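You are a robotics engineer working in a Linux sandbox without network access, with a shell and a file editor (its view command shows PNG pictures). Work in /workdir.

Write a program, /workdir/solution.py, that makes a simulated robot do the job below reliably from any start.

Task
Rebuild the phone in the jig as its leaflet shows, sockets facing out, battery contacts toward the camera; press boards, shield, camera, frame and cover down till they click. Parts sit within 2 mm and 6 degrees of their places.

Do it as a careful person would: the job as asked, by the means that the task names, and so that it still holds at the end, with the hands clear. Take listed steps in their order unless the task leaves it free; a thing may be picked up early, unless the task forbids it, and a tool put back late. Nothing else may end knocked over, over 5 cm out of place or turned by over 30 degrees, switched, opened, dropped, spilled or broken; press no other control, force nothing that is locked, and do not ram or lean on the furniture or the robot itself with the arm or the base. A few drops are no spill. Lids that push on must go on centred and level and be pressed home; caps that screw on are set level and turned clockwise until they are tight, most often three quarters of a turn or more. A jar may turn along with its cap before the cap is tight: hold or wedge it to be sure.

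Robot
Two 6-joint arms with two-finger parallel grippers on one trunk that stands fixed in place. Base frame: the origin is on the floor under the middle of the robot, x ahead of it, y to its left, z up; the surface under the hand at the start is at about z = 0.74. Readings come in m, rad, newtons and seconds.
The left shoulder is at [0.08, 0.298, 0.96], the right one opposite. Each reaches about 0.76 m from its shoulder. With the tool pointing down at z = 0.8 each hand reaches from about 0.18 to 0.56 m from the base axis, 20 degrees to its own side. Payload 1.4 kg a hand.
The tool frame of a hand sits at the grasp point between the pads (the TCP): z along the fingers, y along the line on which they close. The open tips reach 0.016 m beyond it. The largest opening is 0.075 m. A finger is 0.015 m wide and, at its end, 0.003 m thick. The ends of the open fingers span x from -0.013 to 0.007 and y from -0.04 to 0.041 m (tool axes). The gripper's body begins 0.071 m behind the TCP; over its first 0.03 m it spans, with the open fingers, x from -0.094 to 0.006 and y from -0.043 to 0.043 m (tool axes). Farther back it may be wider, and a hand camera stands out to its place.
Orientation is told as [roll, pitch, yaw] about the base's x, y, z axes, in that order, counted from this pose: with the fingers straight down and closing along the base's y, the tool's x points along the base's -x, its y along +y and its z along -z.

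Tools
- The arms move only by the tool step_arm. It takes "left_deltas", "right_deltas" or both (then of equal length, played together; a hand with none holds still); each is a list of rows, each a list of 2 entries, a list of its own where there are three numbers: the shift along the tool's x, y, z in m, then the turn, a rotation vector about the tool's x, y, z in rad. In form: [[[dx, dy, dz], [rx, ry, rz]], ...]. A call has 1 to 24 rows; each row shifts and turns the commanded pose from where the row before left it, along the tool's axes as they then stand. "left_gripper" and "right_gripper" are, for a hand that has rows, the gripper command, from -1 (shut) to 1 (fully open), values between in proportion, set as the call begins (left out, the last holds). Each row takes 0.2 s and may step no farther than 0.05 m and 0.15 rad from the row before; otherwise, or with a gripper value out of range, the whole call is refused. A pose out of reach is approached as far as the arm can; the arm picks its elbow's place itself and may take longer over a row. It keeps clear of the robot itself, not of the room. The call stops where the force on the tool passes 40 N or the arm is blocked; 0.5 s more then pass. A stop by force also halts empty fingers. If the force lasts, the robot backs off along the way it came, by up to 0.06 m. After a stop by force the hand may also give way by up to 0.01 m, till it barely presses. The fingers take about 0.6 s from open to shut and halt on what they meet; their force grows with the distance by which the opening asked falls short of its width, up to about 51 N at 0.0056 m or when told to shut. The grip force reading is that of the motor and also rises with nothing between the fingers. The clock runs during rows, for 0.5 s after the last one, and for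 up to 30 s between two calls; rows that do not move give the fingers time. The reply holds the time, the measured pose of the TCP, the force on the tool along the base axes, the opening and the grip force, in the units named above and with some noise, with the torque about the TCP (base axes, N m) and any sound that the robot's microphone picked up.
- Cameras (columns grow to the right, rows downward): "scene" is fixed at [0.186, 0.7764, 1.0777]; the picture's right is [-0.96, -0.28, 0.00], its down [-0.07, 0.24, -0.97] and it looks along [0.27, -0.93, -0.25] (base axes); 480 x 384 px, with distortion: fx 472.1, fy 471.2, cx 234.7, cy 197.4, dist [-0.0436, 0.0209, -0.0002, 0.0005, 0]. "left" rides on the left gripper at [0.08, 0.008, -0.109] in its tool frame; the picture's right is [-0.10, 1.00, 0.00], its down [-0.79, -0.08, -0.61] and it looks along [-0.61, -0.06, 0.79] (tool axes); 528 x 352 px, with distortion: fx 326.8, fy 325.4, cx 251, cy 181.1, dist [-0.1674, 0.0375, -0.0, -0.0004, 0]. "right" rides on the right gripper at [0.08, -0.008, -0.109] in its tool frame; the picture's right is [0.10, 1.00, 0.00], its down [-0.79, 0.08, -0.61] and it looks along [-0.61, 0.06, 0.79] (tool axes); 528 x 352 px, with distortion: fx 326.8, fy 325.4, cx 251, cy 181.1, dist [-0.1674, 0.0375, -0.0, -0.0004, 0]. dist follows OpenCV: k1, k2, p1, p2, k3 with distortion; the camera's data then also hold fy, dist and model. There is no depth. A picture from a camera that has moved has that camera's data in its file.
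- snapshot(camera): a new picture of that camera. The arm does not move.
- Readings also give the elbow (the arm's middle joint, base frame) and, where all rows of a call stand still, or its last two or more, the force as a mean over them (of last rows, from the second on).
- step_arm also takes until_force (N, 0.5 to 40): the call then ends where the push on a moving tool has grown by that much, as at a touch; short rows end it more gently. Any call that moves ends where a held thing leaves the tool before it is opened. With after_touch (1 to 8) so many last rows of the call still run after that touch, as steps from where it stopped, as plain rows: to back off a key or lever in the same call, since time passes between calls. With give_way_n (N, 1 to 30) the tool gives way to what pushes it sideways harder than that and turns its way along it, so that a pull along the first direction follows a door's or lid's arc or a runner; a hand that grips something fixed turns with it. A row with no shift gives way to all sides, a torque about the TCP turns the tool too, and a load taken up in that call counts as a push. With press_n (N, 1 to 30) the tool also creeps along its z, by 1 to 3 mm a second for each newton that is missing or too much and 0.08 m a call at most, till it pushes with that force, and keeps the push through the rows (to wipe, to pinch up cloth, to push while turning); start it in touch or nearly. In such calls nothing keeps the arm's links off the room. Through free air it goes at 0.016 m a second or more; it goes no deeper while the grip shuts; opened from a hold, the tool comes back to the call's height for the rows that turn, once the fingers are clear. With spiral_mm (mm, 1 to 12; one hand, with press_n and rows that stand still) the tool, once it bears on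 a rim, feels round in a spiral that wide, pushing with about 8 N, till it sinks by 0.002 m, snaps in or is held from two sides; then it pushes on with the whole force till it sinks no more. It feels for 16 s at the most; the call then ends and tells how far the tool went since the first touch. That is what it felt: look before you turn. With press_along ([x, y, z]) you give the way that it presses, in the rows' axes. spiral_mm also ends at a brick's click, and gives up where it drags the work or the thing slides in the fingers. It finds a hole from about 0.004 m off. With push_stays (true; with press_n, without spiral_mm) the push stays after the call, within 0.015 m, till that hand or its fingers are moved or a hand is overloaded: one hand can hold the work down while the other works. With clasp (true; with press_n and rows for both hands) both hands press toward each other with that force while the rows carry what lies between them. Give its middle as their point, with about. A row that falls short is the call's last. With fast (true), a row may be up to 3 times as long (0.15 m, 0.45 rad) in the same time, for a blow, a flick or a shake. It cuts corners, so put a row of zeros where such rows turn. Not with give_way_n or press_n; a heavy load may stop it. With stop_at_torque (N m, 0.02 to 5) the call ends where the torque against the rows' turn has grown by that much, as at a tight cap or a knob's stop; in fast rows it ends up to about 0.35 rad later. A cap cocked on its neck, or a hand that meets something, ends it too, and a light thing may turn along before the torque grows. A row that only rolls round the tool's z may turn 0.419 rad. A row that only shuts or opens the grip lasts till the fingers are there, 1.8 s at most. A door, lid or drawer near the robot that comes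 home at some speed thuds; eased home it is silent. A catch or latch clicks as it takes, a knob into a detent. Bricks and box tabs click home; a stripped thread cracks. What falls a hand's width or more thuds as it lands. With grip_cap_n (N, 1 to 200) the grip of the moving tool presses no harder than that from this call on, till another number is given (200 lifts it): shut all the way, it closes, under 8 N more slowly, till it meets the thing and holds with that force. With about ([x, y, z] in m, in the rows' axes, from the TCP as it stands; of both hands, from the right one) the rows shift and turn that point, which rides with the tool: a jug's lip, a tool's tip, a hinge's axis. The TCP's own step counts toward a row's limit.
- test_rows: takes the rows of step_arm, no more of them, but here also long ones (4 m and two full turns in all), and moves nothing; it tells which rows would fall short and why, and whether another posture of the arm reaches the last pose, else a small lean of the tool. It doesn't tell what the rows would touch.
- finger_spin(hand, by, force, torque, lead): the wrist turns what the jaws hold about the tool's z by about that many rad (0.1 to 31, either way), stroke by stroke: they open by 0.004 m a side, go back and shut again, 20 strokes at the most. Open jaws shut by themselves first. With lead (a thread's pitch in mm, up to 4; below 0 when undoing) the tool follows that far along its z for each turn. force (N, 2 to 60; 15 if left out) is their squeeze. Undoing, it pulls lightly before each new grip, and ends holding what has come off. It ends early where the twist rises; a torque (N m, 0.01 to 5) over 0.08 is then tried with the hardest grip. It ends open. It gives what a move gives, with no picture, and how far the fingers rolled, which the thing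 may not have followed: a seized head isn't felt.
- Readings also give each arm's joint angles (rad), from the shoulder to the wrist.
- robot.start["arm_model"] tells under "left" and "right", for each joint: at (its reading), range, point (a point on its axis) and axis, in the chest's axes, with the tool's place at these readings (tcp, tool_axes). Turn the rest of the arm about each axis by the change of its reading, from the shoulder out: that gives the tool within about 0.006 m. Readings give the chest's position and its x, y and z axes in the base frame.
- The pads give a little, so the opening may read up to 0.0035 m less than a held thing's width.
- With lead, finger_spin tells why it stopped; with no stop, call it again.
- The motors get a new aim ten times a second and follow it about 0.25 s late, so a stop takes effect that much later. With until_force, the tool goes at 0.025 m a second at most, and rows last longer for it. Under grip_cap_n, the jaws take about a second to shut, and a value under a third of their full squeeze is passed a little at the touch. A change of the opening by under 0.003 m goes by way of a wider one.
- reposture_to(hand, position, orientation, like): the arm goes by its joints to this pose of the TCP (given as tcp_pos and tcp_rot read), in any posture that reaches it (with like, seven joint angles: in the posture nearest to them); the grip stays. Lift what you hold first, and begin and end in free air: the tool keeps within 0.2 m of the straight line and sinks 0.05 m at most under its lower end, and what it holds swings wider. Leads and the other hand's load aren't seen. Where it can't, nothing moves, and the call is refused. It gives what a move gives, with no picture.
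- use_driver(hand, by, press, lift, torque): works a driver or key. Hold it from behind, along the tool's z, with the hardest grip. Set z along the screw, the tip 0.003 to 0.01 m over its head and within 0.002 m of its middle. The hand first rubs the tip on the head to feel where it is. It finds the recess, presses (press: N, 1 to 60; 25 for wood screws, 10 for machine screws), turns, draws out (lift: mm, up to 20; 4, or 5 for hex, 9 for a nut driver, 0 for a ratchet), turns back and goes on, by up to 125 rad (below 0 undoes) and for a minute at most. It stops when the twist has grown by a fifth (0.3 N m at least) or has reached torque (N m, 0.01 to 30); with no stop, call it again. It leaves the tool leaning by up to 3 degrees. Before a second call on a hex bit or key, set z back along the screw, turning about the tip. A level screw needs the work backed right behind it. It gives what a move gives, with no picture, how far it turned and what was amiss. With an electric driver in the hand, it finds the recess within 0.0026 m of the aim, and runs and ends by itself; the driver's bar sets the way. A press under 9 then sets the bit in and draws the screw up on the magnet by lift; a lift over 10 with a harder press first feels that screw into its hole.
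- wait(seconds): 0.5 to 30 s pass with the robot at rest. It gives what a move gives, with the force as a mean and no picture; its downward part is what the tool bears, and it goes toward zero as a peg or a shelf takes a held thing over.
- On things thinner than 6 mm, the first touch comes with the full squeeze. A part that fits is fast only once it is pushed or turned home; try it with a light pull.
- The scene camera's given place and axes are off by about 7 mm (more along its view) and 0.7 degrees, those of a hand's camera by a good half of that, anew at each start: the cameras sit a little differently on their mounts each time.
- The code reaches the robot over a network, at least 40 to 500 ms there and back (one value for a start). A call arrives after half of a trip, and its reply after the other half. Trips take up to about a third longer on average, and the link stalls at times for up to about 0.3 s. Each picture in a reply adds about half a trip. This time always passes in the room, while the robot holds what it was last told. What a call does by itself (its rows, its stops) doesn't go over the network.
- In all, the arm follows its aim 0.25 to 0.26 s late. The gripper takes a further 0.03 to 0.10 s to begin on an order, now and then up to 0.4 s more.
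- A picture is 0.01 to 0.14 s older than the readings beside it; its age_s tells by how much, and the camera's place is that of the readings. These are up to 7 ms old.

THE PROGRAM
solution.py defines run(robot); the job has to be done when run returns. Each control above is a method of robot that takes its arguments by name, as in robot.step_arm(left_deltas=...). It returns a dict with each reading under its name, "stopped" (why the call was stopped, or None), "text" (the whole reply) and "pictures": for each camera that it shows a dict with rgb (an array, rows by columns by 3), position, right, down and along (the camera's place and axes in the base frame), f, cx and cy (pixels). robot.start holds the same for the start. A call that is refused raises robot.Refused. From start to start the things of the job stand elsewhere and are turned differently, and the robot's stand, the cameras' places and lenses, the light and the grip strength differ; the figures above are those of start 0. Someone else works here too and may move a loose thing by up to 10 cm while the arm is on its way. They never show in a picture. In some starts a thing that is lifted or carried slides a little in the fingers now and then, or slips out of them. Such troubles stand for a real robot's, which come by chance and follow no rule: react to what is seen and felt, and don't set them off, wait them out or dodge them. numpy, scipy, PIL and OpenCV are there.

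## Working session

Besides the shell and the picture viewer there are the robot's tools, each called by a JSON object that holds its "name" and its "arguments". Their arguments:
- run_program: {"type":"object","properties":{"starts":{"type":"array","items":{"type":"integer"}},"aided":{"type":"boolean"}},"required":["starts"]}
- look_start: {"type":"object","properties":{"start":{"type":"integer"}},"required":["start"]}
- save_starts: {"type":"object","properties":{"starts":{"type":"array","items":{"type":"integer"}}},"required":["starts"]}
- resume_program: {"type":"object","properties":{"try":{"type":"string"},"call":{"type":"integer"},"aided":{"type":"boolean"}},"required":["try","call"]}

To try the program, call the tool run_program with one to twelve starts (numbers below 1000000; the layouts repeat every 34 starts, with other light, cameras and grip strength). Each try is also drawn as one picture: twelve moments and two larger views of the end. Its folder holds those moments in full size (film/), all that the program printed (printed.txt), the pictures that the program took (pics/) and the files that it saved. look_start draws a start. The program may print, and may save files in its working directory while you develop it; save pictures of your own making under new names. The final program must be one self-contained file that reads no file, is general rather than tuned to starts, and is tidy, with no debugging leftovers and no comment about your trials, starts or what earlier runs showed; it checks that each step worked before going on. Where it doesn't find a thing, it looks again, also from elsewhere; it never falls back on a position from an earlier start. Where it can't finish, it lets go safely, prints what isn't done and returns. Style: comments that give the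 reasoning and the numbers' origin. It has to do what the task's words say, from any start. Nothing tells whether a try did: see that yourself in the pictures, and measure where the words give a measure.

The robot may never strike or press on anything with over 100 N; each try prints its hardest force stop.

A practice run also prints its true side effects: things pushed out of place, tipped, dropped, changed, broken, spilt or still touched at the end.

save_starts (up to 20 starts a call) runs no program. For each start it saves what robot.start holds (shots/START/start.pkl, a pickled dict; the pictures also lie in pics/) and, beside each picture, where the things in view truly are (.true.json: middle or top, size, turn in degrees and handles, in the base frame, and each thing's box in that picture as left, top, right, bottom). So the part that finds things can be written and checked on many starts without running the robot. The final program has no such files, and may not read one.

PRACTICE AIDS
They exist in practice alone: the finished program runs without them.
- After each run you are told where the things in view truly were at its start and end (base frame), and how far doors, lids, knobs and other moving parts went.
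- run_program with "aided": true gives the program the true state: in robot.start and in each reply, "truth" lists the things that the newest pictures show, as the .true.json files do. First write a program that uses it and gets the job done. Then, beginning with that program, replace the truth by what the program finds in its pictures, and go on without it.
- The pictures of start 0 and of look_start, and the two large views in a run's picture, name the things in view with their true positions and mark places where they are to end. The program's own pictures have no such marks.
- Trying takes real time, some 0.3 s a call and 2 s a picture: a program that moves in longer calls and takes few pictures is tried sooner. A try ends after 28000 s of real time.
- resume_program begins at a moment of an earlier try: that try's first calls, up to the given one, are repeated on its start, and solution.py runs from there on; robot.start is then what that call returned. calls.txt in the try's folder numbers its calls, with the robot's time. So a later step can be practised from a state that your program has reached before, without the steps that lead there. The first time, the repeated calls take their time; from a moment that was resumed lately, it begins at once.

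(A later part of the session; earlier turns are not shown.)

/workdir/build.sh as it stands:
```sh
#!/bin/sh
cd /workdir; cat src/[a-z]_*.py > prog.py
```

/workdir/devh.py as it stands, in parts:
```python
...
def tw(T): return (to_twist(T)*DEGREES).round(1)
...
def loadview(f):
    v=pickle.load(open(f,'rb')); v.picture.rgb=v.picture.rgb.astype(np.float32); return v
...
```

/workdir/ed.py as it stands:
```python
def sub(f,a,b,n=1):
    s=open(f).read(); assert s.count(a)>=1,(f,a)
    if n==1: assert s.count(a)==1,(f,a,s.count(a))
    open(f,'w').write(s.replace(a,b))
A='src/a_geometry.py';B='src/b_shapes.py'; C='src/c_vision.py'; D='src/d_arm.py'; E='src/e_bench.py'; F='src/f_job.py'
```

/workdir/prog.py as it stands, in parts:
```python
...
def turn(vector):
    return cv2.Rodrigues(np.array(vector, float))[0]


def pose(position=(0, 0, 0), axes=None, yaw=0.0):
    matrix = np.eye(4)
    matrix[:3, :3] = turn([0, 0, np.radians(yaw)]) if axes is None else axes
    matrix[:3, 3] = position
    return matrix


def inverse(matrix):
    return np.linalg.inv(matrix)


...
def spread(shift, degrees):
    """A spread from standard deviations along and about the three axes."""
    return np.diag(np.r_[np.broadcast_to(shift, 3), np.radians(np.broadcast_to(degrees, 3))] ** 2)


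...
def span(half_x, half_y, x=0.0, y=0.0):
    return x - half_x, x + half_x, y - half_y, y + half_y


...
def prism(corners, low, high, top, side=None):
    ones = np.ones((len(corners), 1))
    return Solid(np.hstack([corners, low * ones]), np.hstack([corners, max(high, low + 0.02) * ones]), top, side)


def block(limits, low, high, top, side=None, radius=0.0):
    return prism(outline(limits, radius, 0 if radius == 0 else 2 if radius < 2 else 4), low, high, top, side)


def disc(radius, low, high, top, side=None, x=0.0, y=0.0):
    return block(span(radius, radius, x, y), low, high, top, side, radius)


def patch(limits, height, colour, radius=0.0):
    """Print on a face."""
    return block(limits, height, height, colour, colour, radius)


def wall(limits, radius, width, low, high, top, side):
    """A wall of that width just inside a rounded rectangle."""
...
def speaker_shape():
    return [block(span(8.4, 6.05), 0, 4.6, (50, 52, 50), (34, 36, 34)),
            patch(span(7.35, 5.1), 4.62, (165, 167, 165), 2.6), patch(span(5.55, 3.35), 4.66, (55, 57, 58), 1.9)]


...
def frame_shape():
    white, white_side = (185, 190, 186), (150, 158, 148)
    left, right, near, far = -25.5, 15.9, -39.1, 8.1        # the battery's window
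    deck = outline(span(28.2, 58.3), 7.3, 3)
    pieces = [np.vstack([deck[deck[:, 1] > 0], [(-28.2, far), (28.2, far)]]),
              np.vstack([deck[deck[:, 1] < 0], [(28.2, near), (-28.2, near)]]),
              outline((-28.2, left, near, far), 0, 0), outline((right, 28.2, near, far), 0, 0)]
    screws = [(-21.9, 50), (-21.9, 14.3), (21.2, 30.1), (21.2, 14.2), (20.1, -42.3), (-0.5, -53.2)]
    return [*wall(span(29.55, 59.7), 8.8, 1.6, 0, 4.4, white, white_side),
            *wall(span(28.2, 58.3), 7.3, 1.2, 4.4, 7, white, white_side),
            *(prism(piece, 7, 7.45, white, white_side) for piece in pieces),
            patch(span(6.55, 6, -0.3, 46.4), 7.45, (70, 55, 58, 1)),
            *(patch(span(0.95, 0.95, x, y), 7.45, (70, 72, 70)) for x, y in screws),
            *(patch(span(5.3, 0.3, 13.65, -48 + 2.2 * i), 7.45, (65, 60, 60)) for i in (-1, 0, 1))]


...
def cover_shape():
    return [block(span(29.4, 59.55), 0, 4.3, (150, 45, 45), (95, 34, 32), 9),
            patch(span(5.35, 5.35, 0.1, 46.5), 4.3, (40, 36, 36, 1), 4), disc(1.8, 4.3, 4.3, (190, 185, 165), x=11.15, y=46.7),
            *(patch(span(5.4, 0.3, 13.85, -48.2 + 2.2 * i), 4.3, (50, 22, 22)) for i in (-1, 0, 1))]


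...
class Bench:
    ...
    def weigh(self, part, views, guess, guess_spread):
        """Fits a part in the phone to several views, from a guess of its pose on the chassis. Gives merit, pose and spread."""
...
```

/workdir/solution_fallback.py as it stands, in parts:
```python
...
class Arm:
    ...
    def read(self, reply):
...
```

View /workdir/v/m.png

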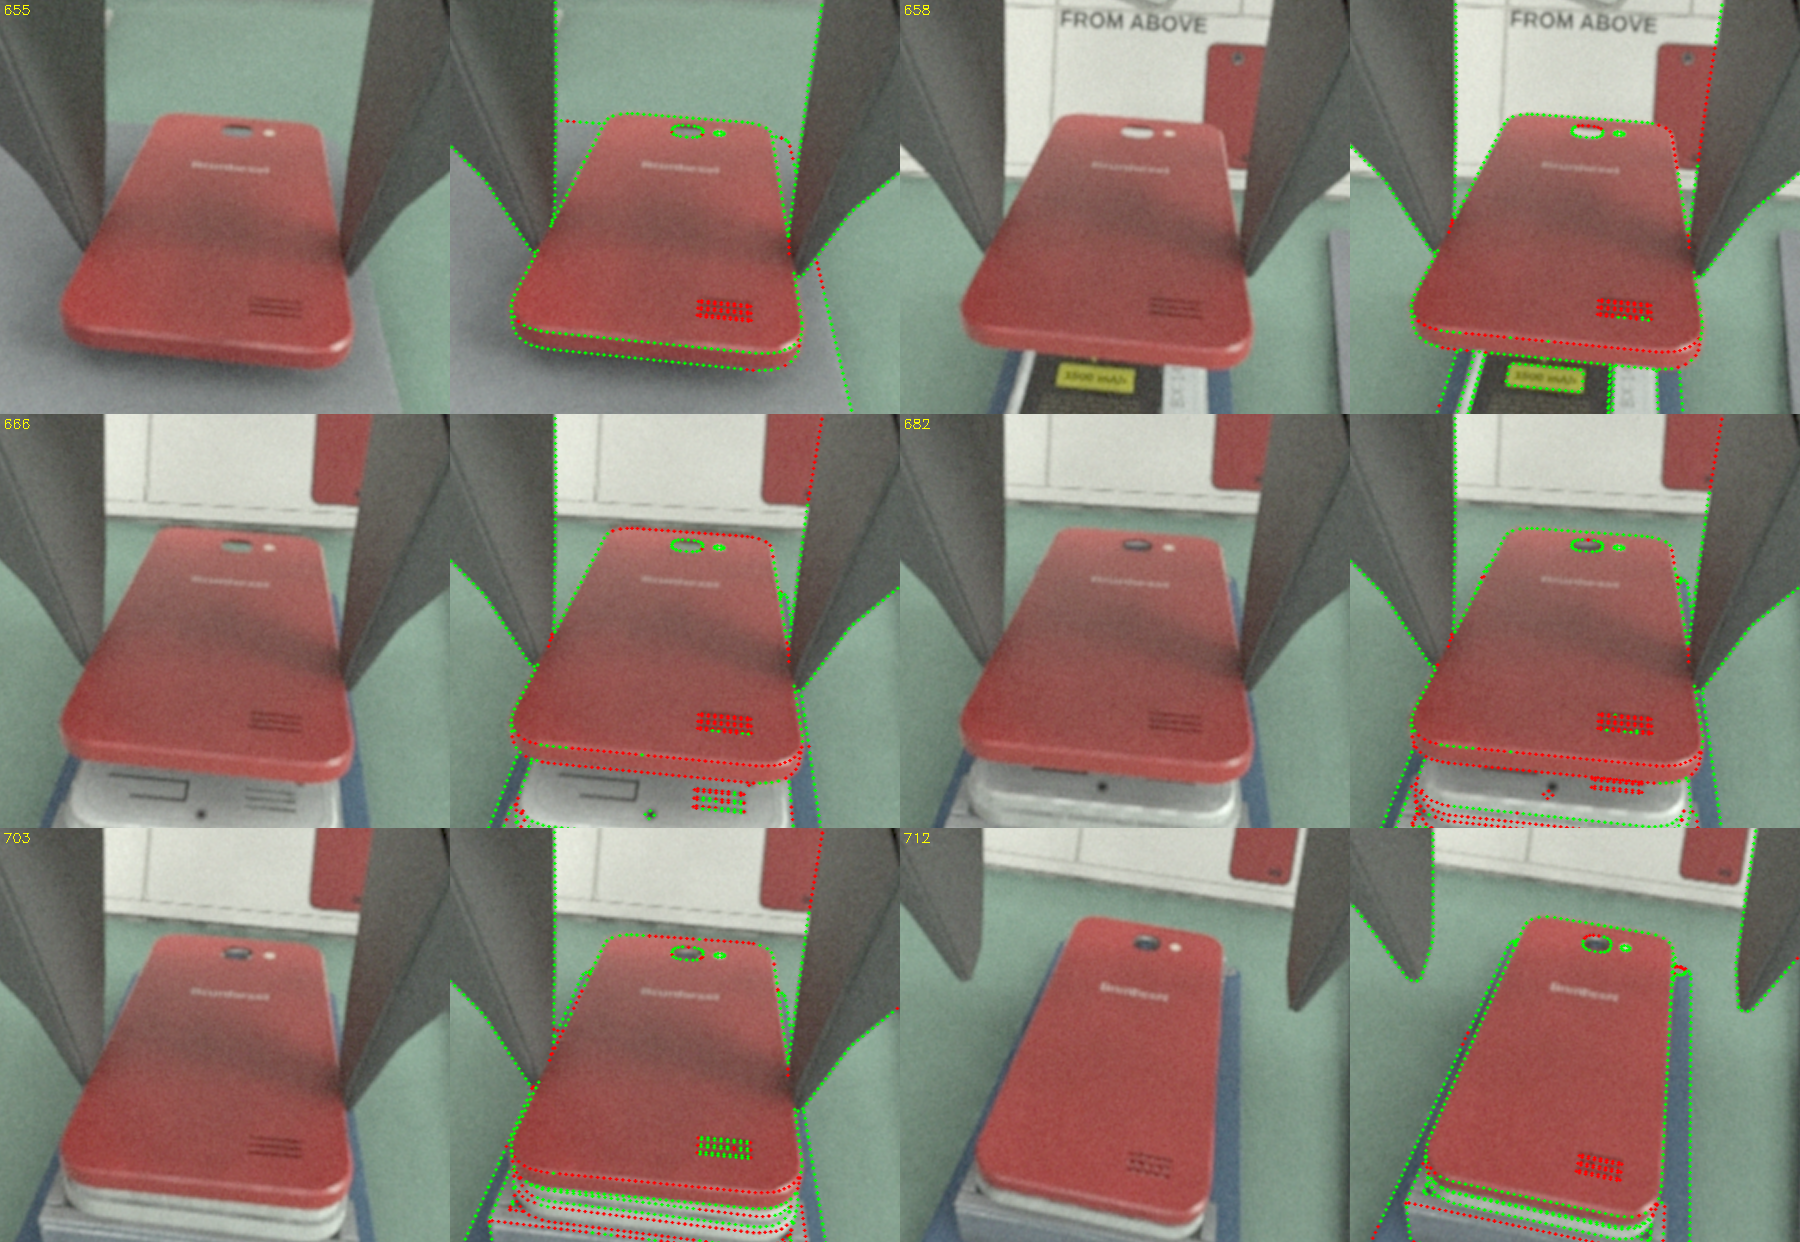

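```bash
cd /workdir; cp prog.py old/prog_037.py; python3 - <<'E'
from ed import *
sub(B,"patch(span(7.35, 5.1), 4.62, (165, 167, 165), 2.6)","patch(span(7.35, 5.1), 4.62, (115, 117, 113, 1), 2.6)")
sub(B,"    white, white_side = (185, 190, 186), (150, 158, 148)\n","    white = (180, 185, 180)         # top and sides alike: the steps between them show in few lights\n")
sub(B,"""    return [*wall(span(29.55, 59.7), 8.8, 1.6, 0, 4.4, white, white_side),
            *wall(span(28.2, 58.3), 7.3, 1.2, 4.4, 7, white, white_side),
            *(prism(piece, 7, 7.45, white, white_side) for piece in pieces),""","""    return [*wall(span(29.55, 59.7), 8.8, 1.6, 0, 4.4, white, white),
            *wall(span(28.2, 58.3), 7.3, 1.2, 4.4, 7, white, white),
            *(prism(piece, 7, 7.45, white, white) for piece in pieces),""")
sub(B,"""for x, y in screws),
            *(patch(span(5.3, 0.3, 13.65, -48 + 2.2 * i), 7.45, (65, 60, 60)) for i in (-1, 0, 1))]""","for x, y in screws)]")
sub(B,"""    return [block(span(29.4, 59.55), 0, 4.3, (150, 45, 45), (95, 34, 32), 9),
            patch(span(5.35, 5.35, 0.1, 46.5), 4.3, (40, 36, 36, 1), 4), disc(1.8, 4.3, 4.3, (190, 185, 165), x=11.15, y=46.7),
            *(patch(span(5.4, 0.3, 13.85, -48.2 + 2.2 * i), 4.3, (50, 22, 22)) for i in (-1, 0, 1))]""",
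"""    red = (140, 45, 45)
    return [block(span(29.4, 59.55), 0, 4.3, red, red, 9),
            patch(span(5.35, 5.35, 0.1, 46.5), 4.3, (40, 36, 36, 1), 4), disc(1.8, 4.3, 4.3, (190, 185, 165), x=11.15, y=46.7)]""")
E
./build.sh; cat > u17.py <<'E'
from devh import *
import glob
def V(run,k): return loadview(glob.glob(f'runs/{run}*/z/{k:03d}.pkl')[0])
class B0: WANDER=Bench.WANDER
cases=[('030',96,7),('030',132,6),('030',207,7),('030',241,7),('030',426,8),('030',461,7),('034',212,7),('035',58,6),('035',90,6),('036',141,12),('036',211,10),('033',104,1),('037',40,2)]
for run,k,t in cases:
    vs=[V(run,k-2),V(run,k)]
    for v in vs:
        v.traced=list(v.traced)
    res=[]
    hyps=[np.eye(4)]+[pose(axes=turn(np.radians(6.5)*np.array([np.cos(a),np.sin(a),0]))) for a in np.radians(range(0,360,45))]
    for h in hyps:
        merit=0; guess=pose((17.1,46.5,4))@h; gs=spread((0.4,0.4,0.2),(0.7,0.7,0.1))
        for v in vs:
            b=B0(); b.chassis=[x for x in v.traced if x.name=='chassis'][0]; p=[x for x in v.traced if x.name=='buzzer'][0]
            m,guess,gs=Bench.weigh(b,p,[v],guess,gs); merit+=m
        res.append((merit,tw(inverse(pose((17.1,46.5,4)))@guess)))
    best=max(res[1:],key=lambda r:r[0])
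    print(run,k,'truth',t,'level %.1f'%res[0][0],res[0][1][:5],'| tilted %.1f'%best[0],best[1][:5],' '.join('%.0f'%r[0] for r in res[1:]))
E
python3 u17.py
```

```text
030 96 truth 7 level 21.7 [ 0.  -0.2 -0.1 -0.3  0.2] | tilted 32.0 [ 0.1 -0.3 -0.1 -6.4  0.2] 12 18 25 32 32 25 15 13
030 132 truth 6 level 26.7 [ 0.1 -0.1 -0.1 -0.4  0.3] | tilted 36.9 [-0.2 -0.3 -0.1 -4.6  4.4] 13 20 29 37 37 29 17 15
030 207 truth 7 level 29.2 [-0.  -0.  -0.  -0.4  0. ] | tilted 32.2 [ 0.  -0.4 -0.1 -6.1 -0.2] 15 18 21 26 32 32 23 18
030 241 truth 7 level 26.7 [-0.1 -0.1  0.  -0.4  0. ] | tilted 30.0 [-0.  -0.3 -0.1 -6.2 -0.2] 13 17 22 27 30 30 20 16Traceback (most recent call last):
  File "/workdir/u17.py", line 7, in <module>
    vs=[V(run,k-2),V(run,k)]
        ~^^^^^^^^^
  File "/workdir/u17.py", line 3, in V
    def V(run,k): return loadview(glob.glob(f'runs/{run}*/z/{k:03d}.pkl')[0])
                                  ~~~~~~~~~~~~~~~~~~~~~~~~~~~~~~~~~~~~~~~^^^
IndexError: list index out of range
```

```bash
cd /workdir; python3 - <<'E'
s=open('u17.py').read()
s=s.replace("vs=[V(run,k-2),V(run,k)]","ks=sorted(int(f[-7:-4]) for f in glob.glob(f'runs/{run}*/z/*.pkl')); vs=[V(run,j) for j in [j for j in ks if j<=k][-2:]]")
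open('u17.py','w').write(s)
E
python3 u17.py
```

```text
030 96 truth 7 level 21.7 [ 0.  -0.2 -0.1 -0.3  0.2] | tilted 32.0 [ 0.1 -0.3 -0.1 -6.4  0.2] 12 18 25 32 32 25 15 13
030 132 truth 6 level 26.7 [ 0.1 -0.1 -0.1 -0.4  0.3] | tilted 36.9 [-0.2 -0.3 -0.1 -4.6  4.4] 13 20 29 37 37 29 17 15
030 207 truth 7 level 29.2 [-0.  -0.  -0.  -0.4  0. ] | tilted 32.2 [ 0.  -0.4 -0.1 -6.1 -0.2] 15 18 21 26 32 32 23 18
030 241 truth 7 level 26.7 [-0.1 -0.1  0.  -0.4  0. ] | tilted 30.0 [-0.  -0.3 -0.1 -6.2 -0.2] 13 17 22 27 30 30 20 16
030 426 truth 8 level -1.1 [-0.  0. -0. -0. -0.] | tilted -0.9 [-0.   0.  -0.  -6.5 -0. ] -1 -1 -1 -1 -1 -1 -1 -1
030 461 truth 7 level 20.6 [ 0.1 -0.   0.1 -0.5  0.2] | tilted 33.7 [ 0.1 -0.3 -0.  -6.5  0.2] 9 15 23 32 34 26 15 11
034 212 truth 7 level 30.7 [ 0.2 -0.3 -0.1  0.2 -0.2] | tilted 29.0 [ 0.4  0.  -0.1  4.3 -4.6] 25 21 20 19 18 19 27 29
035 58 truth 6 level 29.9 [ 0.1 -0.1  0.  -0.2  0.3] | tilted 33.9 [-0.2 -0.1  0.   0.   6.4] 18 29 34 28 22 21 18 17
035 90 truth 6 level 30.2 [ 0.1 -0.   0.  -0.2  0.4] | tilted 38.0 [-0.2 -0.1  0.1 -0.2  6.5] 20 29 38 35 27 26 22 18
036 141 truth 12 level 13.5 [-0.3 -0.2  0.  -0.4  0.1] | tilted 27.4 [-0.5 -0.5  0.  -4.9  4.8] 10 12 21 27 20 16 11 10
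036 211 truth 10 level 25.7 [-0.1  0.1  0.   0.2  0.3] | tilted 32.4 [-0.4  0.3  0.1  4.3  4.8] 21 32 30 18 14 16 19 17
033 104 truth 1 level 31.6 [ 0.1 -0.   0.1  0.2 -0. ] | tilted 27.3 [-0.1  0.3  0.1  4.4  4.3] 26 27 23 18 18 23 26 26
037 40 truth 2 level 35.7 [ 0.1  0.1  0.1 -0.2  0. ] | tilted 31.5 [ 0.3 -0.1  0.1 -4.2 -4.3] 22 28 29 25 26 32 31 23
```

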